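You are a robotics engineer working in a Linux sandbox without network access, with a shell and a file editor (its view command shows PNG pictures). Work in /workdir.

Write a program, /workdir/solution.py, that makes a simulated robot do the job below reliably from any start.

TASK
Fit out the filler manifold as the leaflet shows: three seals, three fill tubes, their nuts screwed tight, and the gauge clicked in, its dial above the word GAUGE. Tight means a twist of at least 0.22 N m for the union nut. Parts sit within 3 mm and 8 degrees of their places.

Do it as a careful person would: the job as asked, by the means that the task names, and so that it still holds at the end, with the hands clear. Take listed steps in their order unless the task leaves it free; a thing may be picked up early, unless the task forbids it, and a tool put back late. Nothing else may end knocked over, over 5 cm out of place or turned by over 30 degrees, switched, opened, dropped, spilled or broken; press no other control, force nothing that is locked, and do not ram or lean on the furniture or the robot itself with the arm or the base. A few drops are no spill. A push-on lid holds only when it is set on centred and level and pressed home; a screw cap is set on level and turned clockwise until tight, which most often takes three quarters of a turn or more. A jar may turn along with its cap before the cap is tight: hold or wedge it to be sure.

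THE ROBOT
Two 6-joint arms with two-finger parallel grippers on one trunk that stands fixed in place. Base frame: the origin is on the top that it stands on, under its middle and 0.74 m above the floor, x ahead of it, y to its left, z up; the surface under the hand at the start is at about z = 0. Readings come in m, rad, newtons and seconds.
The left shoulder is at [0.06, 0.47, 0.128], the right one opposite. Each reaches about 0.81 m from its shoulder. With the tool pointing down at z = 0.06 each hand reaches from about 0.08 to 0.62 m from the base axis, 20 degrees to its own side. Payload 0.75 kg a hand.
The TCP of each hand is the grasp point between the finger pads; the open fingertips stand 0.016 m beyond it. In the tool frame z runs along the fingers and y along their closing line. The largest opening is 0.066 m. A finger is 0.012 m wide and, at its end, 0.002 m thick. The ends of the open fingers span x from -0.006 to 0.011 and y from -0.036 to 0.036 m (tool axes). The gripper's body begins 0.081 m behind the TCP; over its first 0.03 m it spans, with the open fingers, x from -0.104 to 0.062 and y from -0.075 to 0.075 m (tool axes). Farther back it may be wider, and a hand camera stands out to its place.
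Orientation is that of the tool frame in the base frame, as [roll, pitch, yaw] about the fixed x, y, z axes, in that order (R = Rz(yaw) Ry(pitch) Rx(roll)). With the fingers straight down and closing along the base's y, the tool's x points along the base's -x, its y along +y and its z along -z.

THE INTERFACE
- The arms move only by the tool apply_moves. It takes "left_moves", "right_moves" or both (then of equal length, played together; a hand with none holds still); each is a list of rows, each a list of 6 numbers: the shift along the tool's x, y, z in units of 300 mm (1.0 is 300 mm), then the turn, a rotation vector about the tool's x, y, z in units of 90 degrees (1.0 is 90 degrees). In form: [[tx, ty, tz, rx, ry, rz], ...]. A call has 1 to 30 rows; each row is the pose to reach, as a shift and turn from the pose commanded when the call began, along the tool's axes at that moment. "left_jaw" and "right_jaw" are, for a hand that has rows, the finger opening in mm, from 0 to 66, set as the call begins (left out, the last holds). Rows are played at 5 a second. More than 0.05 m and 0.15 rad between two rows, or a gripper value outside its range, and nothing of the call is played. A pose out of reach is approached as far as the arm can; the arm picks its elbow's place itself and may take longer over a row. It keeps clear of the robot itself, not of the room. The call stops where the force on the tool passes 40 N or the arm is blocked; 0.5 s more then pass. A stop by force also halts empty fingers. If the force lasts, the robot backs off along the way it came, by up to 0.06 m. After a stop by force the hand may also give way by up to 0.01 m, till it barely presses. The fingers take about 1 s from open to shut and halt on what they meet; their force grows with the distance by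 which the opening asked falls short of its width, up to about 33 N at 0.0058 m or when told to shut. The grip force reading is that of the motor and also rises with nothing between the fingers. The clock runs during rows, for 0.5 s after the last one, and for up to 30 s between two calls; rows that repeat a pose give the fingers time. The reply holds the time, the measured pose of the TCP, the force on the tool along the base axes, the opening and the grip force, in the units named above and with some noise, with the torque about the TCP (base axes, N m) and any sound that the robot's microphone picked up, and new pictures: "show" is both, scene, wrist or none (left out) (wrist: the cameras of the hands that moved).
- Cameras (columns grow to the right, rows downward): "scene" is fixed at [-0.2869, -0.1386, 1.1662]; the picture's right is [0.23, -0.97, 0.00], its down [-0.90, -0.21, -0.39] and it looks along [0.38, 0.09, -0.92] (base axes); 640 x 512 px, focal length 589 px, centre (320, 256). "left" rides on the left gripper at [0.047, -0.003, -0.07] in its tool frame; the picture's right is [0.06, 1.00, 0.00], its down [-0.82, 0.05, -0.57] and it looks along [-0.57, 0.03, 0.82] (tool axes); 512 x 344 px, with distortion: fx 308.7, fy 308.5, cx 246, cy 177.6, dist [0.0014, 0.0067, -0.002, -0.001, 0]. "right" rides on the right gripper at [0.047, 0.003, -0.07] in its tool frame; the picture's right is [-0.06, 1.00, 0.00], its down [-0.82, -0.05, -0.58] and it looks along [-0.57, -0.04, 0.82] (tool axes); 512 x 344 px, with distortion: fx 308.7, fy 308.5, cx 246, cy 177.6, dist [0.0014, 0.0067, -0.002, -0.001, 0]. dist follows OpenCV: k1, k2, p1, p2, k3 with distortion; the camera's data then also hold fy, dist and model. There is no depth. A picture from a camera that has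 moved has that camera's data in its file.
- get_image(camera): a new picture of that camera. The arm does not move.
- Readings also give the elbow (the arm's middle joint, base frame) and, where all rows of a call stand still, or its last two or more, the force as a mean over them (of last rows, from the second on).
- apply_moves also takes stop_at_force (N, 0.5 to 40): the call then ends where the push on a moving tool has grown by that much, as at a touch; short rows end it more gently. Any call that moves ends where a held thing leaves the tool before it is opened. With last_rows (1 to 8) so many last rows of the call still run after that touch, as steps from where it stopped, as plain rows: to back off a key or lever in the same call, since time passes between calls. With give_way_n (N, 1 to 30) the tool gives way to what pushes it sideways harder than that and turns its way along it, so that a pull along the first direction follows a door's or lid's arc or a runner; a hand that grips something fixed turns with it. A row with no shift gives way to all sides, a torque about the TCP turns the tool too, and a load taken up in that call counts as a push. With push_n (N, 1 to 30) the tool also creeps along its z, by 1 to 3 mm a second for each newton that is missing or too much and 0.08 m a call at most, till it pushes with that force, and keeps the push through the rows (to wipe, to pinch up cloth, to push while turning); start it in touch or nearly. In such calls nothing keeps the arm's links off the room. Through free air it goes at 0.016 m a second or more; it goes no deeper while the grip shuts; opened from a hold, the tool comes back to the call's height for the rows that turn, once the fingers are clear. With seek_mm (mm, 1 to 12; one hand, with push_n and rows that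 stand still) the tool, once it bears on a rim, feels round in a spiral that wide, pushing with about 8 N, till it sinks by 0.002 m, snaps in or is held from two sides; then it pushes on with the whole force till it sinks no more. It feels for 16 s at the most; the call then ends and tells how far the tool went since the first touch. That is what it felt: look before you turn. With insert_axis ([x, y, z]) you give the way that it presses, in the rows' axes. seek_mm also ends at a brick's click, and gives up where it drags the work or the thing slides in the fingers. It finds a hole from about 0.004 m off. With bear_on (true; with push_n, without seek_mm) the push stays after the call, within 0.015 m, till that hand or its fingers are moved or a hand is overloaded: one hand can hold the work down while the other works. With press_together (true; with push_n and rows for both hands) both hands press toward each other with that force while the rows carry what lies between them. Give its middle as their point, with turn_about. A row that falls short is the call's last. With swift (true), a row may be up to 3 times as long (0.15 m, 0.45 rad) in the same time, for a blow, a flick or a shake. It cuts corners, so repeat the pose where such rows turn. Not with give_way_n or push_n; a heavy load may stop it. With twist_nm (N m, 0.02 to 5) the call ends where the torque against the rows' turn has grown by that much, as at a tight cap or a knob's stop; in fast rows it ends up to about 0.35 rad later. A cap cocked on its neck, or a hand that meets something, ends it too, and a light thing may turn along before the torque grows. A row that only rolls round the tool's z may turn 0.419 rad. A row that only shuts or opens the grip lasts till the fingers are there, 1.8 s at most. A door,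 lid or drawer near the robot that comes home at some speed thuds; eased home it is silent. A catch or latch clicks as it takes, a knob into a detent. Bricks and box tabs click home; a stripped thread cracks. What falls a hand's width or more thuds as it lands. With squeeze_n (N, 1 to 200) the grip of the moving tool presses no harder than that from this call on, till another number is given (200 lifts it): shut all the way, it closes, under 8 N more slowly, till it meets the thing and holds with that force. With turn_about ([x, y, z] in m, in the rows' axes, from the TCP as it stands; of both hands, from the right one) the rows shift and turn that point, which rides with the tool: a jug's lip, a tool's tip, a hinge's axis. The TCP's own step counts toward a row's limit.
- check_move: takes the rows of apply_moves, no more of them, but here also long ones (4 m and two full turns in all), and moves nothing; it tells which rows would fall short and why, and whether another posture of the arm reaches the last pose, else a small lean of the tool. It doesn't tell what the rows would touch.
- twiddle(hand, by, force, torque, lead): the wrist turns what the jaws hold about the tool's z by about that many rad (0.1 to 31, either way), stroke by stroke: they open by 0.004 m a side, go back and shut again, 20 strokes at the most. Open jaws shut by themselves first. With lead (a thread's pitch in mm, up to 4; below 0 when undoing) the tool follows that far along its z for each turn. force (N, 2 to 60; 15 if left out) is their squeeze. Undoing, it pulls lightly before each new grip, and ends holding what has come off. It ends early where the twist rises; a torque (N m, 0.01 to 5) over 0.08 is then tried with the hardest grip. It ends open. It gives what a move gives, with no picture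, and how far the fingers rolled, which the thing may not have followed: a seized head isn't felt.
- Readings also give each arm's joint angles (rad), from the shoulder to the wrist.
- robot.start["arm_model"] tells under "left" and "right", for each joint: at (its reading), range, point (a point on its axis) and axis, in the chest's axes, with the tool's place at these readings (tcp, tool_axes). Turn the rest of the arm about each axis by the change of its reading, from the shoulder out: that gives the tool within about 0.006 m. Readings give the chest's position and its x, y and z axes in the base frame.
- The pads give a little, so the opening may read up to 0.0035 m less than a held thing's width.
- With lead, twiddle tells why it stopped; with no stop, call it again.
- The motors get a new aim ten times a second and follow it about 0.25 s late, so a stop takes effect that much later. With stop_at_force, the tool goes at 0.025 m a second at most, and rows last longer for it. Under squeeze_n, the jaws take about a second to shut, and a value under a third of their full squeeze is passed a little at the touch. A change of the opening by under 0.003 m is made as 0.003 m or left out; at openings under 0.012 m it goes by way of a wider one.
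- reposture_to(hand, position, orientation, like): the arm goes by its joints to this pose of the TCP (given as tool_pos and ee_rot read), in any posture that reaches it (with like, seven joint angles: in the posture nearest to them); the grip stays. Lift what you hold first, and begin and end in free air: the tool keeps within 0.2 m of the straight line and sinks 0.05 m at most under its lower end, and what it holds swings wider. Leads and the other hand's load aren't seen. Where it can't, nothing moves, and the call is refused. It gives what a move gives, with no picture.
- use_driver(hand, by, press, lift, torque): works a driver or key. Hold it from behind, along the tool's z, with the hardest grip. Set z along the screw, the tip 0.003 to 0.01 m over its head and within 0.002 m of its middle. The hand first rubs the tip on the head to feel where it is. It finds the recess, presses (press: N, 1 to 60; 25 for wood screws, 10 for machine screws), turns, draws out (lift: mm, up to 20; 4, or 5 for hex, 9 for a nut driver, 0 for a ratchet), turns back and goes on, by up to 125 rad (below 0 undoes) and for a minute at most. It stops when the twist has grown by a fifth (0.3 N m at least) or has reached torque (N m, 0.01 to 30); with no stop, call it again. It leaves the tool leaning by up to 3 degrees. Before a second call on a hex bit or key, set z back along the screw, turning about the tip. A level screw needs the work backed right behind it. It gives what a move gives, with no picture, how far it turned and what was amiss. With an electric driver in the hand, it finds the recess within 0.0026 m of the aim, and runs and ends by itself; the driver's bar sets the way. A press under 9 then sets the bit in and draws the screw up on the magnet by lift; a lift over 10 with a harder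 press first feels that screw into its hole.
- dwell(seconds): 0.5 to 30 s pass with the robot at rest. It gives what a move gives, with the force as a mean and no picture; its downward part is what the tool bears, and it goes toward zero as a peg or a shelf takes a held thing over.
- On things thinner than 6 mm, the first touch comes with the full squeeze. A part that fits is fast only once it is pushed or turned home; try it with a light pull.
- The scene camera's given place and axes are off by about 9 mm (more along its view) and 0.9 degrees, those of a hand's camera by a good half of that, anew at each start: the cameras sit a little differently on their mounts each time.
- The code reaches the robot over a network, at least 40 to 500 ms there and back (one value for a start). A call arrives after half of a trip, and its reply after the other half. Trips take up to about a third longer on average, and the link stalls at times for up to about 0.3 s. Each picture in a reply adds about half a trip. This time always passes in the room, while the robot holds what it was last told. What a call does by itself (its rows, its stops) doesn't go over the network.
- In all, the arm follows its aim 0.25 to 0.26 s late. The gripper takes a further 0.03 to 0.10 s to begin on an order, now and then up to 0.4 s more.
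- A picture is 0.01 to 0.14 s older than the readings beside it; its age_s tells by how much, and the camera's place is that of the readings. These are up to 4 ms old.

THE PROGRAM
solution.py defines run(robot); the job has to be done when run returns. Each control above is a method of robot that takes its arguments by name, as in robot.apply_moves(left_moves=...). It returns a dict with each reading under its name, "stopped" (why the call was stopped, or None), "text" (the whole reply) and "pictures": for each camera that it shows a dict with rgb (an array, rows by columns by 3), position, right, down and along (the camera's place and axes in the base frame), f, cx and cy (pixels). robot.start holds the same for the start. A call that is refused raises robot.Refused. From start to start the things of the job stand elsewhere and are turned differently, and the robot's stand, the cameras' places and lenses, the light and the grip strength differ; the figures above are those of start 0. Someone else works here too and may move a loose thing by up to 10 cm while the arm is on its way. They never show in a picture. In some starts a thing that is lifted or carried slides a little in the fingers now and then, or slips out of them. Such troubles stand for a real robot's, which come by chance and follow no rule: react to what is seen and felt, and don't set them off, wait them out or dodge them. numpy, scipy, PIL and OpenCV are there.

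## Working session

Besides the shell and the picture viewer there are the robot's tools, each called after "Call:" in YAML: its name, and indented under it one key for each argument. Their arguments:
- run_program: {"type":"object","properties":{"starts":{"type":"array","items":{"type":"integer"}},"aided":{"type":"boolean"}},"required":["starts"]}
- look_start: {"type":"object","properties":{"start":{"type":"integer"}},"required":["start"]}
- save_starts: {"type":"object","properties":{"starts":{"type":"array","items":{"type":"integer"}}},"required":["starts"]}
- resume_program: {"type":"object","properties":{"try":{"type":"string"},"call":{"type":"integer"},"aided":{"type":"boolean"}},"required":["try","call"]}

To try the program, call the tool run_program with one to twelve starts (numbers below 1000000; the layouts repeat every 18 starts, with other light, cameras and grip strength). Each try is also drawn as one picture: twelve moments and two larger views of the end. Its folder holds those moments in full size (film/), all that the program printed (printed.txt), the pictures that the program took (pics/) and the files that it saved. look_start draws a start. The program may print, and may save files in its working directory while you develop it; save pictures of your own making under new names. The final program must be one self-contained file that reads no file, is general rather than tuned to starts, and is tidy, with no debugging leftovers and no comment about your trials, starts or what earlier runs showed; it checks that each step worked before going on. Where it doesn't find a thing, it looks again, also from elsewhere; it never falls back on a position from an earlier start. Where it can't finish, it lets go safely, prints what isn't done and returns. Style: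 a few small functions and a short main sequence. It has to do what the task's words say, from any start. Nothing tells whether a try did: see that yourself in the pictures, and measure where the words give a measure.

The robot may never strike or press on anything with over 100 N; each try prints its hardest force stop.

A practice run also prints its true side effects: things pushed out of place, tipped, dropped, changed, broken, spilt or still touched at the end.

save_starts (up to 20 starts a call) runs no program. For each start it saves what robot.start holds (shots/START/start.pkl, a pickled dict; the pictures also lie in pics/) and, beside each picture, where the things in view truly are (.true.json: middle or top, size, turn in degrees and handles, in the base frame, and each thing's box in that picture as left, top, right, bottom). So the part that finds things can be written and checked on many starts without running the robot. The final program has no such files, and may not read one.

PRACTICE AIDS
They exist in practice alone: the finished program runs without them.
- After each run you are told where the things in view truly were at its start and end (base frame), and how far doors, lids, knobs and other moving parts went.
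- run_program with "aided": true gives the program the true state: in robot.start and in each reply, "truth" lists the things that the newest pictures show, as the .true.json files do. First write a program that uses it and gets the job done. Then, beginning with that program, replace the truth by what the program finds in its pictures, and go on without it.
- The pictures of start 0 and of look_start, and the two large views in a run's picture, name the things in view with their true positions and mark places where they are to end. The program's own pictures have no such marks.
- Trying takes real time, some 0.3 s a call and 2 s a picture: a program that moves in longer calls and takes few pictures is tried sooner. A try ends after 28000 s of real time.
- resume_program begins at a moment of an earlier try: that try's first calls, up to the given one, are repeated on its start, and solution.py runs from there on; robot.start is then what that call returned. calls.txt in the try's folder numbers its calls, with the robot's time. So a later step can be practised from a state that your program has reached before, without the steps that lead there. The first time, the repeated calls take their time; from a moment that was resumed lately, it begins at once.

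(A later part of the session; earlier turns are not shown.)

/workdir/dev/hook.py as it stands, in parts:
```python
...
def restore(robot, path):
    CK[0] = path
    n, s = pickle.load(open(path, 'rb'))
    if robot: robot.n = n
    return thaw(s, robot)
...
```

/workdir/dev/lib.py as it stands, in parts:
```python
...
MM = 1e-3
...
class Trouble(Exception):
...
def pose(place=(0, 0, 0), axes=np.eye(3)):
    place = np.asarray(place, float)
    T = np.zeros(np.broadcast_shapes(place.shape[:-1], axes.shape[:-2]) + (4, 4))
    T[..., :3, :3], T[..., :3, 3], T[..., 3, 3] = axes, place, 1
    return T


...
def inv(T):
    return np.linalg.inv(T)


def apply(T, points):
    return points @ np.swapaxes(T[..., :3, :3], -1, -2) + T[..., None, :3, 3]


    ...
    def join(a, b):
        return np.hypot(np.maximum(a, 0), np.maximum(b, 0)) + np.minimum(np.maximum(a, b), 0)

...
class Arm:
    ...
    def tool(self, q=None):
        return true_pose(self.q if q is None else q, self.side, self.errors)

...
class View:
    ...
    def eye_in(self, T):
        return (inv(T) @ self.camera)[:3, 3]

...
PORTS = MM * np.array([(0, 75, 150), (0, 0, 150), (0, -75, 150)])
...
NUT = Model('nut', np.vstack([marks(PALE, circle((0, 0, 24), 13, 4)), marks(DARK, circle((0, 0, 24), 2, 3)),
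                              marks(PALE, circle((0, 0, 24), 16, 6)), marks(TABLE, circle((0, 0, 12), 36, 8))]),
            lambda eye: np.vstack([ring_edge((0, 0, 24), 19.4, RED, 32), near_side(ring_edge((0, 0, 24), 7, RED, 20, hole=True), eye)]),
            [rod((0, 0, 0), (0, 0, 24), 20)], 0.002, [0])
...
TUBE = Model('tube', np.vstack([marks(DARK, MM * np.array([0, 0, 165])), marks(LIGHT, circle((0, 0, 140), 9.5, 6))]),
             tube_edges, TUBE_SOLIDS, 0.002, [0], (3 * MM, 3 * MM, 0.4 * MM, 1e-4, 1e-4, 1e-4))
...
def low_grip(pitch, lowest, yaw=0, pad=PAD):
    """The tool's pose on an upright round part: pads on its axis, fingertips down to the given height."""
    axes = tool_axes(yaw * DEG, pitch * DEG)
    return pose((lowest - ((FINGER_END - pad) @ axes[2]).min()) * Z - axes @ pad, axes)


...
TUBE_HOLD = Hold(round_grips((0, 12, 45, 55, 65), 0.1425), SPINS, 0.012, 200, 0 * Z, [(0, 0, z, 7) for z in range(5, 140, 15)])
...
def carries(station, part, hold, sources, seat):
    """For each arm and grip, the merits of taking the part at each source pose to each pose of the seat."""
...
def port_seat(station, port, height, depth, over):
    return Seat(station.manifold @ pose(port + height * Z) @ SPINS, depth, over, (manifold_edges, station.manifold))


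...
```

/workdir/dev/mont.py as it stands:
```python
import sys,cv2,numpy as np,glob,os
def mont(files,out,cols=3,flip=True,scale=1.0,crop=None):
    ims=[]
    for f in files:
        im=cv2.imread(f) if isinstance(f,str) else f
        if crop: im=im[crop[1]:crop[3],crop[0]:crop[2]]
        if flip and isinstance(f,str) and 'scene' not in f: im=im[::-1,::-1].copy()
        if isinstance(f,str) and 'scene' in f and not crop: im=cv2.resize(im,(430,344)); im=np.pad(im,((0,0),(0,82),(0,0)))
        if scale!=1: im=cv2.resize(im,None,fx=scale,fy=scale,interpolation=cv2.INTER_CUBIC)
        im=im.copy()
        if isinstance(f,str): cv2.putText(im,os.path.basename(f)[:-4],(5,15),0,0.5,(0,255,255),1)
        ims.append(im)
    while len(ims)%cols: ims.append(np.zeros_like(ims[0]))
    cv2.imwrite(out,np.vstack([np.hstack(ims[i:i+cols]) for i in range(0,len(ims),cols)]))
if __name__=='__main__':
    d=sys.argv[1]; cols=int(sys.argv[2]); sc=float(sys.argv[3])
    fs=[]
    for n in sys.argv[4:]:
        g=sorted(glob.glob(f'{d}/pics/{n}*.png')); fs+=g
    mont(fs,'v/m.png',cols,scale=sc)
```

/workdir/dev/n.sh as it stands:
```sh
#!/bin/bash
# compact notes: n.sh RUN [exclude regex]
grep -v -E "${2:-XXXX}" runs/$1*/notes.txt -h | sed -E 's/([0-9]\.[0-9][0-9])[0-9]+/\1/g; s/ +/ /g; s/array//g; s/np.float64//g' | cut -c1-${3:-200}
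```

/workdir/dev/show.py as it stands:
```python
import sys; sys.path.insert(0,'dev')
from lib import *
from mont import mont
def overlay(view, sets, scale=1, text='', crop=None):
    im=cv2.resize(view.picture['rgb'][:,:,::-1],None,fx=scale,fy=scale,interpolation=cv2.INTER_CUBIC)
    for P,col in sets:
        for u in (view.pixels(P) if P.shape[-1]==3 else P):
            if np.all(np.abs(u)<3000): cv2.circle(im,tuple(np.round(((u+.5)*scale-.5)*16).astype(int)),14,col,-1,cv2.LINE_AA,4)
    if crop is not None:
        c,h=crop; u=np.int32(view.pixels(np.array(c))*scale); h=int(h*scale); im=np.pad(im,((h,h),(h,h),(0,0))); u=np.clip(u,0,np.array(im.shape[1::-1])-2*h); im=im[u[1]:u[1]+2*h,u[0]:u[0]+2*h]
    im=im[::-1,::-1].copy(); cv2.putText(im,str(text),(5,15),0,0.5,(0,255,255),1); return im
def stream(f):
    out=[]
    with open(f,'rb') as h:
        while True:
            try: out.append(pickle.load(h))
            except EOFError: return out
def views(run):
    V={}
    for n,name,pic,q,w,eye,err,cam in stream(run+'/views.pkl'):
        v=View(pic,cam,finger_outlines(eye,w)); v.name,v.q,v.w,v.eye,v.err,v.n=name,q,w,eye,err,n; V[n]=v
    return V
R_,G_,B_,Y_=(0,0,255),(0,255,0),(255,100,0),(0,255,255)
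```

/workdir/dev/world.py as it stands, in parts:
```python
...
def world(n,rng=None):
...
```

View /workdir/v/m.png

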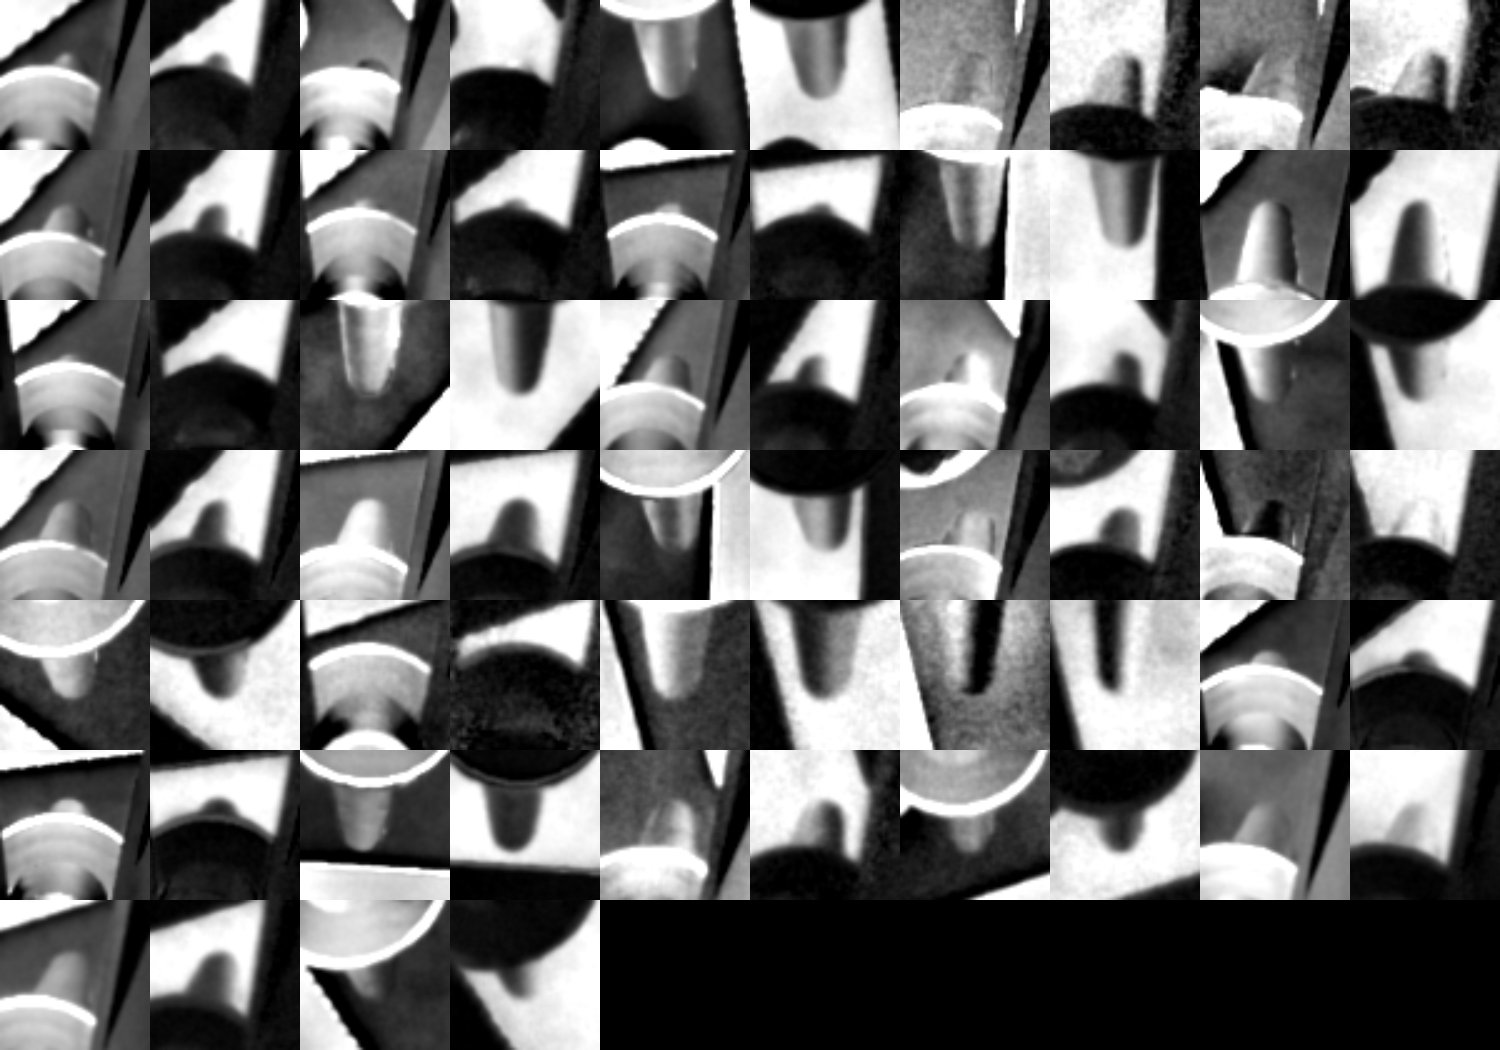

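```bash
cd /workdir; cat > dev/p7.py <<'E'
from world import *
lib.note=lambda *a:None
import glob
errs=[]
for run in sorted(glob.glob('runs/028*')):
    st=restore(None,run+'/s1.ck'); errs.append([a.errors for a in st.arms])
    print(run[-2:],st.left.eye[:3,3]/MM,st.right.eye[:3,3]/MM)
P=(-12,-6,0,6,12,45,50,55,60,65,72,80)
print('      ',' '.join('%5d'%p for p in P))
for n in (0,3,5,9,13):
  for e in errs[n%4:n%4+8:3]:
    st=world(n)
    for a,x in zip(st.arms,e): a.errors=x
    tubes=[p for p in st.parts if p.model is TUBE]
    for k in (2,1,0):
        seat=port_seat(st,PORTS[k],-0.1265,0.1345,0.147); row=[]
        for p in P:
            hold=TUBE_HOLD._replace(grips=[(0,low_grip(p,0.1425))])
            row.append(max([-9]+[m.max() for part in tubes[:k+1] for arm,grip,m in carries(st,part,hold,part.pose@hold.spins,seat)]))
        print('L%-2d p%d'%(n,k),' '.join('%5.1f'%x for x in row))
        t=tubes[k]; t.pose=seat.poses[0]
E
time python3 dev/p7.py
```

```text
11 [ 52.379  -5.305 -67.997] [ 50.905   3.536 -71.039]
12 [ 43.97   -5.321 -70.509] [ 44.502   4.682 -71.662]
19 [ 49.225  -4.06  -68.868] [ 51.036   6.693 -68.681]
20 [ 55.042  -2.03  -69.732] [ 47.984   1.786 -70.722]
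21 [ 55.371  -0.6   -68.912] [ 34.707   3.237 -63.663]
23 [ 47.429  -4.487 -69.593] [ 51.849   3.146 -71.73 ]
24 [ 44.405  -4.14  -66.834] [ 47.433   0.074 -66.411]
27 [ 42.587  -5.292 -63.323] [ 44.743   5.791 -74.974]
31 [ 51.042  -0.453 -60.832] [ 47.422   5.143 -67.991]
33 [ 47.562  -1.837 -62.102] [ 47.037   1.323 -66.345]
34 [ 45.418  -4.36  -71.473] [ 51.572   1.784 -74.858]
35 [ 39.732  -6.541 -61.315] [ 54.982  -1.138 -80.39 ]
         -12    -6     0     6    12    45    50    55    60    65    72    80
L0  p2  -9.0  -9.0  -9.0  -9.0  -9.0  -0.1  -0.1  -0.1  -0.1  -0.1  -0.1  -0.1
L0  p1  -9.0  -9.0  -9.0  -9.0  -9.0  -0.0  -0.0  -0.0  -0.0  -0.0  -0.0  -0.1
L0  p0  -0.0  -0.2  -0.8  -0.2  -0.0  -0.0  -0.0  -0.0  -0.0  -0.0  -0.0  -0.0
L0  p2  -9.0  -9.0  -9.0  -9.0  -9.0  -0.1  -0.1  -0.1  -0.1  -0.1  -0.1  -0.1
L0  p1  -9.0  -9.0  -9.0  -9.0  -9.0  -0.0  -0.0  -0.0  -0.0  -0.0  -0.0  -0.0
L0  p0  -0.0  -0.2  -0.8  -0.2  -0.0  -0.0  -0.0  -0.0  -0.0  -0.0  -0.0  -0.0
L0  p2  -9.0  -9.0  -9.0  -9.0  -9.0  -0.1  -0.1  -0.1  -0.1  -0.1  -0.1  -0.1
L0  p1  -9.0  -9.0  -9.0  -9.0  -9.0  -0.0  -0.0  -0.0  -0.0  -0.0  -0.0  -0.0
L0  p0  -0.0  -0.3  -0.8  -0.2  -0.0  -0.0  -0.0  -0.0  -0.0  -0.0  -0.0  -0.0
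L3  p2  -9.0  -9.0  -9.0  -9.0  -9.0  -0.6  -0.2  -0.1  -0.1  -0.1  -0.1  -0.1
L3  p1  -9.0  -9.0  -9.0  -9.0  -9.0  -0.1  -0.1  -0.0  -0.0  -0.0  -0.0  -0.0
L3  p0  -0.6  -9.0  -9.0  -9.0  -0.7  -0.0  -0.0  -0.0  -0.0  -0.0  -0.0  -0.0
L3  p2  -9.0  -9.0  -9.0  -9.0  -9.0  -0.6  -0.3  -0.1  -0.1  -0.1  -0.1  -0.1
L3  p1  -9.0  -9.0  -9.0  -9.0  -9.0  -0.1  -0.1  -0.0  -0.0  -0.0  -0.0  -0.0
L3  p0  -0.7  -9.0  -9.0  -9.0  -0.8  -0.0  -0.0  -0.0  -0.0  -0.0  -0.0  -0.0
L3  p2  -9.0  -9.0  -9.0  -9.0  -9.0  -0.5  -0.2  -0.1  -0.1  -0.1  -0.1  -0.1
L3  p1  -9.0  -9.0  -9.0  -9.0  -9.0  -0.1  -0.1  -0.0  -0.0  -0.0  -0.0  -0.0
L3  p0  -0.6  -9.0  -9.0  -9.0  -0.6  -0.0  -0.0  -0.0  -0.0  -0.0  -0.0  -0.0
L5  p2  -9.0  -9.0  -9.0  -9.0  -9.0  -0.4  -0.1  -0.1  -0.1  -0.1  -0.1  -0.3
L5  p1  -9.0  -9.0  -9.0  -9.0  -9.0  -0.1  -0.0  -0.0  -0.0  -0.0  -0.0  -0.0
L5  p0  -0.3  -1.2  -9.0  -1.3  -0.3  -0.0  -0.0  -0.0  -0.0  -0.0  -0.0  -0.0
L5  p2  -9.0  -9.0  -9.0  -9.0  -9.0  -0.4  -0.1  -0.1  -0.1  -0.1  -0.1  -0.2
L5  p1  -9.0  -9.0  -9.0  -9.0  -9.0  -0.1  -0.0  -0.0  -0.0  -0.0  -0.0  -0.0
L5  p0  -0.3  -1.0  -9.0  -1.2  -0.3  -0.0  -0.0  -0.0  -0.0  -0.0  -0.0  -0.0
L5  p2  -9.0  -9.0  -9.0  -9.0  -9.0  -0.4  -0.1  -0.1  -0.1  -0.1  -0.1  -0.3
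L5  p1  -9.0  -9.0  -9.0  -9.0  -9.0  -0.1  -0.0  -0.0  -0.0  -0.0  -0.0  -0.0
L5  p0  -0.3  -1.2  -9.0  -1.3  -0.3  -0.0  -0.0  -0.0  -0.0  -0.0  -0.0  -0.0
L9  p2  -9.0  -9.0  -9.0  -9.0  -9.0  -0.1  -0.1  -0.1  -0.1  -0.1  -0.3  -0.4
L9  p1  -0.0  -0.2  -0.7  -0.2  -0.0  -0.0  -0.1  -0.1  -0.1  -0.2  -0.3  -0.5
L9  p0  -0.0  -0.0  -0.1  -0.0  -0.0  -0.0  -0.0  -0.0  -0.0  -0.0  -0.2  -0.3
L9  p2  -9.0  -9.0  -9.0  -9.0  -9.0  -0.1  -0.1  -0.1  -0.1  -0.2  -0.3  -0.4
L9  p1  -0.0  -0.2  -0.7  -0.2  -0.0  -0.0  -0.1  -0.1  -0.2  -0.2  -0.4  -0.5
L9  p0  -0.0  -0.0  -0.1  -0.0  -0.0  -0.0  -0.0  -0.0  -0.0  -0.0  -0.2  -0.3
L9  p2  -9.0  -9.0  -9.0  -9.0  -9.0  -0.1  -0.1  -0.1  -0.1  -0.1  -0.3  -0.4
L9  p1  -0.0  -0.2  -0.8  -0.2  -0.0  -0.0  -0.1  -0.1  -0.1  -0.2  -0.3  -0.5
L9  p0  -0.0  -0.0  -0.1  -0.0  -0.0  -0.0  -0.0  -0.0  -0.0  -0.0  -0.2  -0.3
L13 p2  -9.0  -9.0  -9.0  -9.0  -9.0  -0.1  -0.1  -0.1  -0.1  -0.1  -0.1  -0.1
L13 p1  -0.2  -0.7  -9.0  -0.8  -0.2  -0.0  -0.0  -0.1  -0.0  -0.1  -0.1  -0.1
L13 p0  -0.0  -0.0  -0.2  -0.0  -0.0  -0.0  -0.0  -0.0  -0.0  -0.0  -0.2  -0.3
L13 p2  -9.0  -9.0  -9.0  -9.0  -9.0  -0.1  -0.1  -0.1  -0.1  -0.1  -0.1  -0.1
L13 p1  -0.2  -0.6  -9.0  -0.8  -0.2  -0.0  -0.0  -0.1  -0.0  -0.1  -0.1  -0.1
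L13 p0  -0.0  -0.0  -0.2  -0.0  -0.0  -0.0  -0.0  -0.0  -0.0  -0.0  -0.2  -0.3
L13 p2  -9.0  -9.0  -9.0  -9.0  -9.0  -0.1  -0.1  -0.1  -0.1  -0.1  -0.1  -0.1
L13 p1  -0.2  -0.7  -9.0  -0.8  -0.2  -0.0  -0.0  -0.1  -0.1  -0.1  -0.1  -0.1
L13 p0  -0.0  -0.0  -0.2  -0.0  -0.0  -0.0  -0.0  -0.0  -0.0  -0.0  -0.2  -0.3
real	0m19.978s
user	0m20.004s
sys	0m0.120s
```

```bash
cd /workdir; grep -H "TEXT" runs/02[678]*/notes.txt | grep -v "heard" | sed -E 's/runs.//; s/.notes.txt//' | cut -c1-230 | grep -v "out of reach" | head -50; cat > dev/y4.py <<'E'
import sys,glob; sys.path.insert(0,'dev')
from show import *
for run in sys.argv[1:]:
    C=stream(run+'/calls.pkl')
    for i,(n,name,kw,r) in enumerate(C):
        if r['stopped'] and 'left the tool' in r['stopped']:
            for n,name,kw,r in C[i-2:i+3]:
                a='left' if 'left_moves' in kw else 'right'
                print(run[-2:],n,len(kw[a+'_moves']),{k:v for k,v in kw.items() if 'moves' not in k},r['t'],r[a+'_tool_pos'],r[a+'_ft_force'],r[a+'_grip_width'],r[a+'_grip_force'],r['stopped'],r.get('heard'))
            print()
E
python3 dev/y4.py runs/028_start12 runs/028_start19 runs/028_start34
```

```text
026_start1:[414] apply_moves TEXT ['stopped in row 3 (right hand): the held thing left the tool; the commanded pose is now the measured one'] stopped in row 3 (right hand): the held thing left the tool; the commanded pose is now t
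026_start1:[415] apply_moves TEXT ['stopped in row 3 (right hand): the held thing left the tool; the commanded pose is now the measured one'] stopped in row 3 (right hand): the held thing left the tool; the commanded pose is now t
028_start11:[356] apply_moves TEXT ['stopped in row 4 (right hand): the force on the tool passed its limit at 54 N (the readings are from after the stop); the commanded pose is now the measured one'] stopped in row 4 (right hand):
028_start12:[167] apply_moves TEXT ['stopped in row 7 (left hand): the held thing left the tool; the commanded pose is now the measured one'] stopped in row 7 (left hand): the held thing left the tool; the commanded pose is now th
028_start19:[135] apply_moves TEXT ['stopped in row 5 (left hand): the held thing left the tool; the commanded pose is now the measured one'] stopped in row 5 (left hand): the held thing left the tool; the commanded pose is now th
028_start19:[145] apply_moves TEXT ['stopped in row 5 (left hand): the held thing left the tool; the commanded pose is now the measured one'] stopped in row 5 (left hand): the held thing left the tool; the commanded pose is now th
028_start20:[525] apply_moves TEXT ['stopped in row 3 (right hand): the held thing left the tool; the commanded pose is now the measured one'] stopped in row 3 (right hand): the held thing left the tool; the commanded pose is now 
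028_start21:[304] apply_moves TEXT ['stopped in row 1 (left hand): the force on the tool passed its limit at 45 N (the readings are from after the stop); the commanded pose is now the measured one'] stopped in row 1 (left hand): t
028_start33:[447] apply_moves TEXT ['stopped in row 1 (left hand): the force on the tool passed its limit at 57 N (the readings are from after the stop); the commanded pose is now the measured one'] stopped in row 1 (left hand): t
028_start33:[458] apply_moves TEXT ['stopped in row 5 (left hand): the held thing left the tool; the commanded pose is now the measured one'] stopped in row 5 (left hand): the held thing left the tool; the commanded pose is now th
028_start34:[139] apply_moves TEXT ['stopped in row 5 (left hand): the held thing left the tool; the commanded pose is now the measured one'] stopped in row 5 (left hand): the held thing left the tool; the commanded pose is now th
12 165 2 {} 458.3 [0.1228, 0.2528, 0.1656] [-1.0, -0.1, 5.7] 0.0275 0.0 None None
12 166 8 {'squeeze_n': 200, 'left_jaw': 0.0} 461.2 [0.1231, 0.2526, 0.1645] [-0.8, 1.6, 4.6] 0.0115 32.9 None None
12 167 7 {} 464.4 [0.1226, 0.2533, 0.2299] [0.6, 0.0, -0.4] 0.0 22.7 stopped in row 7 (left hand): the held thing left the tool; the commanded pose is now the measured one None
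12 168 4 {'show': 'wrist'} 466.1 [0.1226, 0.2533, 0.2299] [0.3, -0.3, -1.4] 0.0 22.8 None None
12 169 5 {'left_jaw': 8.0} 468.4 [0.1226, 0.2534, 0.2299] [0.4, 0.6, -0.4] 0.0079 0.1 None None

19 133 2 {} 349.0 [0.1902, 0.2624, 0.1603] [0.3, 4.3, -0.7] 0.0285 0.1 None None
19 134 8 {'squeeze_n': 200, 'left_jaw': 0.0} 351.7 [0.1902, 0.2626, 0.1602] [0.3, 2.4, 0.1] 0.0115 28.8 None None
19 135 7 {} 353.7 [0.1903, 0.262, 0.2091] [0.7, -0.5, -0.5] 0.0 22.4 stopped in row 5 (left hand): the held thing left the tool; the commanded pose is now the measured one None
19 136 4 {'show': 'wrist'} 355.1 [0.1903, 0.2621, 0.2091] [0.0, -1.3, -0.7] 0.0 22.8 None None
19 137 5 {'left_jaw': 8.0} 357.0 [0.1903, 0.262, 0.2092] [-0.1, 3.1, -1.1] 0.008 0.0 None None

19 143 2 {} 366.3 [0.257, 0.2668, 0.1605] [-4.7, 3.4, -1.3] 0.028 0.0 None None
19 144 8 {'squeeze_n': 200, 'left_jaw': 0.0} 369.0 [0.2583, 0.2664, 0.1618] [0.4, 0.4, -1.2] 0.0117 28.8 None None
19 145 7 {} 371.0 [0.2575, 0.2646, 0.2124] [0.4, 2.7, -2.3] 0.0 22.2 stopped in row 5 (left hand): the held thing left the tool; the commanded pose is now the measured one None
19 146 4 {'show': 'wrist'} 372.4 [0.2572, 0.2642, 0.2125] [0.5, 2.1, 0.3] 0.0 22.4 None None
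19 147 5 {'left_jaw': 8.0} 374.4 [0.257, 0.2644, 0.2119] [-1.5, 0.5, -1.8] 0.008 0.1 None None

34 137 2 {} 356.6 [0.1798, 0.3086, 0.1619] [-0.1, 1.0, 1.1] 0.0275 0.0 None None
34 138 8 {'squeeze_n': 200, 'left_jaw': 0.0} 359.1 [0.1803, 0.3083, 0.162] [-0.2, 0.1, 2.4] 0.0115 29.9 None None
34 139 7 {} 361.3 [0.1798, 0.3088, 0.2126] [0.1, 0.5, -1.3] 0.0 24.1 stopped in row 5 (left hand): the held thing left the tool; the commanded pose is now the measured one None
34 140 4 {'show': 'wrist'} 362.7 [0.1797, 0.3088, 0.2126] [-0.4, 1.2, -0.5] 0.0 23.4 None None
34 141 5 {'left_jaw': 8.0} 364.7 [0.1797, 0.3088, 0.2126] [-0.1, -0.5, -0.7] 0.008 0.1 None None
```

```bash
cd /workdir; for s in 11 33; do echo "#### $s"; dev/n.sh 028_start$s 'sight|solve|  down|CHECK|\] eye|fixture|survey|^ ' 170 | awk '/===== the gauge/{p=1} p' | head -75; done
```

```text
#### 11
[468] ===== the gauge
[471] stand 1.0 [-0.07 0.36 -1.11 0.00 -0.14 5.86]
[471] plan gauge -0.65 right pitch 16.93 [0.70 0.86 0.94 0.28 1.48 0.93] [-0.35 0.43 2.23 0.81 1.74 -2.47]
[473] again gauge 0.95 0.9 [ 3.22 -3.75 4.98 56.76 29.33 54.14]
[474] again gauge 0.90 0.96 [-0.71 0.45 -0.64 44.71 40.20 4.05]
[475] again gauge 0.89 0.9 [-0.05 0.18 -0.31 -1.37 6.63 4.67]
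[478] settle 2 [-0.68 -0.39 -0.03]
[479] shut 0.04 [-1.21 -0.63 -0.24]
[482] in hand [0.8, 0.8] [-0.21 0.02 0.2 -5.66 -4.92 -6.25 ] w 0.04 TRUE (([0.4, 2.9, 2.1]), 1) 
[485] settle 2 [ 0.15 -0.19 -0.85]
[486] sink [ 0.88 -0.65 13.16] [0.9, 0.8, 4.4]
[487] sink [ 0.19 -0.72 8.63] [-2.2, -0.1, 3.8]
[488] sink [ 0.01 -0.43 4.61] [-4.2, 0.1, 3.5]
[489] sink [ 0.47 -0.37 2.60] [-3.7, -0.4, 12.1]
[490] sink [ 0.49 -0.16 2.54] [-4.5, -0.6, 15.8]
[491] sink [ 0.47 -0.14 2.55] [-4.0, -0.3, 15.2]
[491] down [ 0.47 -0.14 2.55]
[493] plan gauge -0.05 right pitch -20.00 [ 0.35 -0.50 2.63 0.00 0.69 0.01] [ 1.00 -0.21 1.92 0.21 1.16 -0.61]
[495] again gauge 0.94 1 [-4.77 -2.26 -0.04 5.78 -3.85 0.04]
[496] again gauge 0.70 1 [-0.34 0.74 -0.31 0.72 3.19 -6.04]
[499] settle 2 [0.32 0.60 0.91]
[500] shut 0.02 [0.77 1.45 2.58 ]
[502] in hand [0.26, 0.42] [ 10.02 -0.12 11.27 8.71 -7.88 -13.42] w 0.02 TRUE (([ 1.3, -1.9, 9.8]), 7) 
[503] in hand [0.35, 0.42] [-0.25 0.23 3.64 2.49 -8.57 -3.99] w 0.02 TRUE (([ 2. , -2.1, 5.9]), 6) 
[504] in hand [0.37, 0.37] [-0.12 0.04 0.50 0.04 -1.06 -0.38] w 0.02 TRUE (([ 2. , -2.4, 5. ]), 6) 
[504] drift 0.5 [0.02 0. 0. ] [0.50 2. 1.49]
[511] settle 6 [0.87 1.77 5.04 ]
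[511] carry trouble the right arm fell short 0.02
[514] in hand [0.49, 0.62] [ 2.08 -0.22 1.87 5.65 8.35 10.65] w 0.02 TRUE (([2.4, 0.8, 2.9]), 4) 
[515] in hand [0.67, 0.95] [ 3.80 0.16 2.98 7.32 14.69 -11.47] w 0.02 TRUE (([-2.8, 0.3, 0.3]), 5) 
[516] in hand [0.95, 0.98] [-0.18 -0.00 0.20 1.76 12.62 -0.05] w 0.02 TRUE (([-2.1, 0.4, 0.4]), 6) 
[523] settle 6 [-0.48 0.81 0.15]
[524] sink [ 0.92 -0.94 15.88] [-0.9, -1.4, 0.7]
[525] sink [ 0.25 -0.81 13.26] [6.6, 0.0, 4.4]
[526] sink [ 2.06 -0.01 13.00] [5.1, -0.9, 9.2]
[527] sink [ 2.79 -0.13 12.70] [-6.2, -2.2, 6.7]
[527] landed on the rim [0. 0. 0.]
[529] in hand [0.98, 0.98] [ 0.72 0.03 -0.83 -5.99 -16.01 -5.26] w 0.02 TRUE (([-1.3, 0.2, -0.3]), 5) 
[531] settle 1 [-0.14 0.42 0.47]
[532] sink [-1.42 -0.95 15.27] [-3.4, -1.0, 0.4]
[533] sink [-0.54 -0.72 12.87] [5.5, 0.3, 7.0]
[534] sink [ 2.83 0.17 12.74] [-5.6, -3.5, 8.6]
[535] sink [ 3.22 -0.01 12.79] [5.3, 1.8, 9.3]
[535] landed on the rim [0. 0. 0.]
[537] in hand [0.98, 0.98] [ 0.53 0.00 -0.35 -3.79 21.89 0.91] w 0.02 TRUE (([-0.8, 0.5, 0.5]), 1) 
[543] settle 5 [0.24 0.45 0.51]
[544] sink [-1.21 -0.59 15.21] [7.7, 2.6, 1.4]
[545] sink [ 0.45 -0.21 13.01] [-5.4, -2.0, 5.3]
[546] sink [ 1.45 -0.01 12.83] [4.9, 1.4, 9.1]
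[547] sink [ 3.03 0.11 12.63] [-6.4, -1.7, 7.0]
[547] landed on the rim [1.78 1.29 0. ]
[549] in hand [0.95, 0.95] [ 0.54 -0.05 -0.63 0.33 13.45 4.04] w 0.02 TRUE (([-0.5, 1. , 0.1]), 0) 
[551] settle 1 [0.34 0.41 0.53]
[552] sink [-1.13 -0.71 15.12] [6.6, 3.0, 1.4]
[553] sink [-0.89 -0.34 12.26] [-3.2, 0.6, 1.5]
[554] sink [ 0.25 -0.32 8.98] [7.9, 2.2, 1.7]
[555] sink [-0.52 -0.5 5.26] [-3.3, -2.0, 0.7]
[556] sink [-0.40 -0.24 1.88] [8.2, 2.1, 2.0]
[557] sink [-0.27 -0.57 -0.37] [-7.4, -1.5, 5.6]
[558] sink [ 1.60 0.41 -0.89] [3.9, 1.1, 8.9]
[559] sink [ 2.12 0.61 -0.68] [-7.9, -1.8, 8.1]
[559] down [ 2.12 0.61 -0.68]
[561] TROUBLE fit_gauge the right arm fell short
[563] plan gauge -0.82 right pitch 0.33 [ 0.35 -0.27 2.39 0.00 1.05 0.02 ] [ 1.10 -0.02 1.67 0.00 1.51 -0.45]
[564] again gauge 0.82 1 [-0.52 0.99 -0.43 -3.00 -2.51 0.08]
[565] again gauge 0.79 1 [ 0.16 0.03 -0.03 1.61 -3.33 -0.48]
[568] settle 2 [0.00 0.32 0.55]
[569] shut 0.02 [-0.65 0.09 0.23]
[571] in hand [0.47, 0.72] [ -0.30 0.54 5.74 -2.40 -33.84 -1.25] w 0.02 TRUE (([-0.2, -1.6, -1.7]), 1) 
[572] in hand [0.75, 0.71] [ 0.03 -0.00 0.18 0.31 68.98 1.79] w 0.02 TRUE (([-1.3, -1.8, -1.9]), 3) 
[573] in hand [0.81, 0.79] [ 0.40 -0.08 -0.68 4.02 94.51 0.75] w 0.02 TRUE (([-3.6, -2.1, -0.9]), 1) 
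[573] drift 0.73 [ 3.87 -0.04 0.63] [0.42 0.72 1.20]
[575] settle 1 [ 0.35 -0.03 0.27]
[576] sink [ 0.31 -0.77 15.2 ] [4.7, 10.3, 5.5]
[577] sink [ 0.23 -0.76 15.18] [-4.6, -9.2, 3.9]
#### 33
[480] ===== the gauge
[483] stand 1.0 [-0.09 1.99 0.05 0.11 0.06 7.42]
[483] plan gauge -0.82 right pitch 15.26 [ 0.08 -0.18 2.58 0.03 1.01 -0.12] [ 1.32 0.01 2.34 0.07 1.07 -0.07 ]
[483] plan gauge -0.82 right pitch 15.26 [ 0.08 -0.18 2.58 0.03 1.01 -0.12] [ 1.32 0.01 2.34 0.07 1.07 -0.07 ]
[484] again gauge 0.90 1.0 [ -0.24 1.05 0.69 20.00 10.99 -20.77]
[485] again gauge 0.81 1.0 [ 0.68 -0.39 -0.09 -7.98 -4.73 0.14]
[487] settle 1 [ 0.17 -0.24 0.87]
[488] shut 0.04 [ 0.24 -0.24 0.68]
[490] in hand [0.75, 0.75] [ 0.34 -0.08 -0.51 2.99 5.88 -4.50] w 0.04 TRUE (([-0.8, -0.9, 0.1]), 89) 
[493] settle 2 [-0.22 0.10 -0.03]
[496] plan gauge -0.11 right pitch 24.0 [ 0.91 -0.29 2.73 0.78 0.65 1.47] [ 1.15 0.12 2.51 -0.84 1.42 2.73]
[498] again gauge 0.82 0.96 [ 0.37 -0.09 1.49 47.26 -54.34 6.42]
[499] again gauge 0.86 0.82 [ 0.78 0.38 -0.52 31.27 -59.07 -3.31]
[501] settle 1 [-0.51 0.02 0.11]
[502] shut 0.04 [-0.29 1.05 0.22]
[505] in hand [0.76, 0.76] [ 0.37 0.07 0.89 -7.69 -61.69 7.89] w 0.04 TRUE (([-2.5, 0.5, -0.2]), 6) 
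[506] in hand [0.82, 0.82] [ 0.09 0.03 -0.16 -5.86 -1.47 0.65] w 0.04 TRUE (([-1.8, 0.1, -0.1]), 2) 
[508] settle 1 [ 0.37 0.04 -0.84]
[509] sink [-1.59 0.68 12.48] [-0.8, -2.9, 2.5]
[510] sink [-1.49 0.44 7.91] [-2.2, -5.1, 2.0]
[511] sink [-1.28 1.11 3.35] [-1.7, -0.4, 3.9]
[512] sink [-0.01 -0.39 2.11] [-3.5, -3.4, 15.2]
[513] sink [ 0.25 -0.63 2.12] [-2.9, -3.5, 16.3]
[514] sink [ 0.06 -1.55 1.38] [-5.4, -5.2, 16.9]
[514] down [ 0.06 -1.55 1.38]
[516] plan gauge -0.46 right pitch -0.00 [ 0.31 -0.28 2.41 0.10 1.01 -0.32] [ 1.07 -0.05 1.70 0.11 1.50 2.70]
[518] again gauge 0.77 1 [ -4.54 -0.54 -0.30 -42.22 -0.98 -0.34]
[519] again gauge 0.79 1 [-0.14 0.35 -0.43 0.70 -0.36 0.09 ]
[522] settle 2 [-0.46 -0.36 1.66]
[523] shut 0.02 [-0.69 -0.28 1.91]
[526] in hand [0.7, 0.68] [ -0.56 -0.32 0.79 0.23 -63.99 -0.20] w 0.02 TRUE (([ 0.2, 0.3, -0.7]), 0) 
[527] in hand [0.61, 0.58] [ -0.14 -0.12 0.37 3.75 -18.11 3.26] w 0.02 TRUE (([ 1. , -0.1, -1.1]), 4) 
[527] drift 0.6 [0.19 0.00 0.97] [1.46 2. 1.19]
[529] settle 1 [-0.04 0.45 0.81]
[530] sink [ 0.88 -0.20 14.14] [6.3, 10.8, 5.1]
[531] sink [ 0.61 -0.18 13.99] [4.3, 6.4, 10.0]
[532] sink [ 0.74 -0.10 14.03] [-3.6, -7.7, 3.2]
[532] landed on the rim [0. 0. 0.]
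[534] in hand [0.66, 0.75] [ 0.99 -0.02 -0.96 0.46 128.73 1.48] w 0.02 TRUE (([-1.8, 0.5, 0.2]), 5) 
[535] in hand [0.68, 0.7] [ -0.44 0.14 0.28 -2.85 -50.18 -3.92] w 0.02 TRUE (([-1.3, 0.5, -0.8]), 3) 
[536] in hand [0.76, 0.76] [ -0.21 -0.03 -0.09 1.49 -57.38 0.31] w 0.02 TRUE (([-0.3, 0.1, 0.2]), 0) 
[536] drift 0.61 [-0.42 -0.00 0.97] [1.37 2. 1.19]
[542] settle 5 [0.12 0.43 0.25]
[543] sink [ 0.23 0.61 14.69] [-3.5, -6.7, -2.4]
[544] sink [ 0.67 1.04 14.74] [5.6, 6.2, 9.8]
[545] sink [ 0.56 1.03 14.74] [-2.4, -6.0, 0.0]
[545] landed on the rim [0. 0. 0.]
[547] in hand [0.62, 0.65] [ -0.81 -0.07 0.90 -1.97 -29.07 0.93] w 0.02 TRUE (([ 1. , -0.2, -1.2]), 4) 
[547] drift 0.57 [0.15 0. 0.97] [1.46 2. 1.20]
[551] settle 3 [-0.06 0.37 0.33]
[552] sink [ 0.29 -0.82 14.06] [0.4, -0.8, 1.0]
[553] sink [ 0.35 -0.81 14.03] [4.8, 7.3, 9.2]
[554] sink [ 0.23 -0.73 13.90] [-4.9, -9.8, 4.2]
[554] landed on the rim [1.78 1.29 0. ]
[556] in hand [0.71, 0.69] [ 0.75 0.01 -0.96 3.20 -14. 0.9 ] w 0.02 TRUE (([0.6, 0.6, 0.5]), 5) 
[556] drift 0.61 [-0.07 -0.00 1.03] [1.46 2. 1.20]
[559] settle 2 [ 0.46 -0.37 -0.16]
[560] sink [ 0.92 -0.03 14.83] [5.9, 8.7, 8.7]
[561] sink [ 0.88 0.06 14.80] [-4.2, -7.5, 3.0]
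[562] sink [ 0.95 0.00 14.86] [4.4, 6.4, 10.5]
[562] landed on the rim [-2.2 0. 0. ]
[564] in hand [0.6, 0.65] [ -0.15 0.00 0.01 0.16 -11.53 -0.92 ] w 0.02 TRUE (([ 0.9, 0.7, -0.1]), 6) 
[564] drift 0.53 [ 0.11 -0. 0.78] [1.46 2. 1.20]
[567] settle 2 [0.41 0.27 0.56]
[568] sink [ 0.24 0.51 15.18] [4.3, 7.2, 3.7]
[569] sink [-0.05 0.67 14.95] [-4.9, -6.8, -0.2]
[570] sink [ 0.08 0.64 14.92 ] [3.0, 6.2, 10.3]
[570] landed on the rim [ 1.78 -1.29 0. ]
[572] in hand [0.66, 0.69] [ 0.08 -0.04 0.15 2.37 49.54 1.07] w 0.02 TRUE (([-0.2, 0.1, 0.3]), 7) 
[573] in hand [0.61, 0.69] [ 0.84 -0.03 -0.38 -0.42 125.86 2.32] w 0.02 TRUE (([-1.5, 0.6, -0.2]), 4) 
[574] in hand [0.73, 0.71] [ 0.13 0.06 0.04 -2.12 61.43 -1.73] w 0.02 TRUE (([-2.8, 0.5, -0.2]), 3) 
[574] drift 0.58 [-0.01 0.00 1.12 ] [1.46 2. 1.20]
[576] settle 1 [ 0.17 0.32 -0.10]
[577] sink [-0.01 0.70 14.27] [6.4, 13.3, 5.3]
[578] sink [ 0.11 0.82 14.35] [4.5, 10.0, 10.9]
```

```bash
cd /workdir; cat > dev/y5.py <<'E'
import sys; sys.path.insert(0,'dev')
from show import *
ims=[]
for arg in sys.argv[1:]:
    s,ns=arg.split(':'); run=s if '_' in s else '028_start'+s
    V=views('runs/'+run); H={}
    for n,name,held in stream('runs/'+run+'/held.pkl'): H.setdefault(n,[]).append((name,held))
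    for n in map(int,ns.split(',')):
        v=V[n]; tool=v.camera@inv(v.eye); sets=[]
        for (name,held),col in zip(H.get(n,[]),(R_,G_)):
            T=tool@held; e={'tube':whole_tube_edges,'gauge':gauge_edges,'nut':NUT.edges,'seal':seal_edges}[name]
            sets.append((apply(T,e(v.eye_in(T))[:,:3]),col))
        ims.append(overlay(v,sets,1,'%s %d'%(s,n)))
mont(ims,'v/m.png',3)
E
python3 dev/y5.py 11:482,495,496,502,571,573 33:505,518,519,526,527,534 && echo ok
```

```text
ok
```

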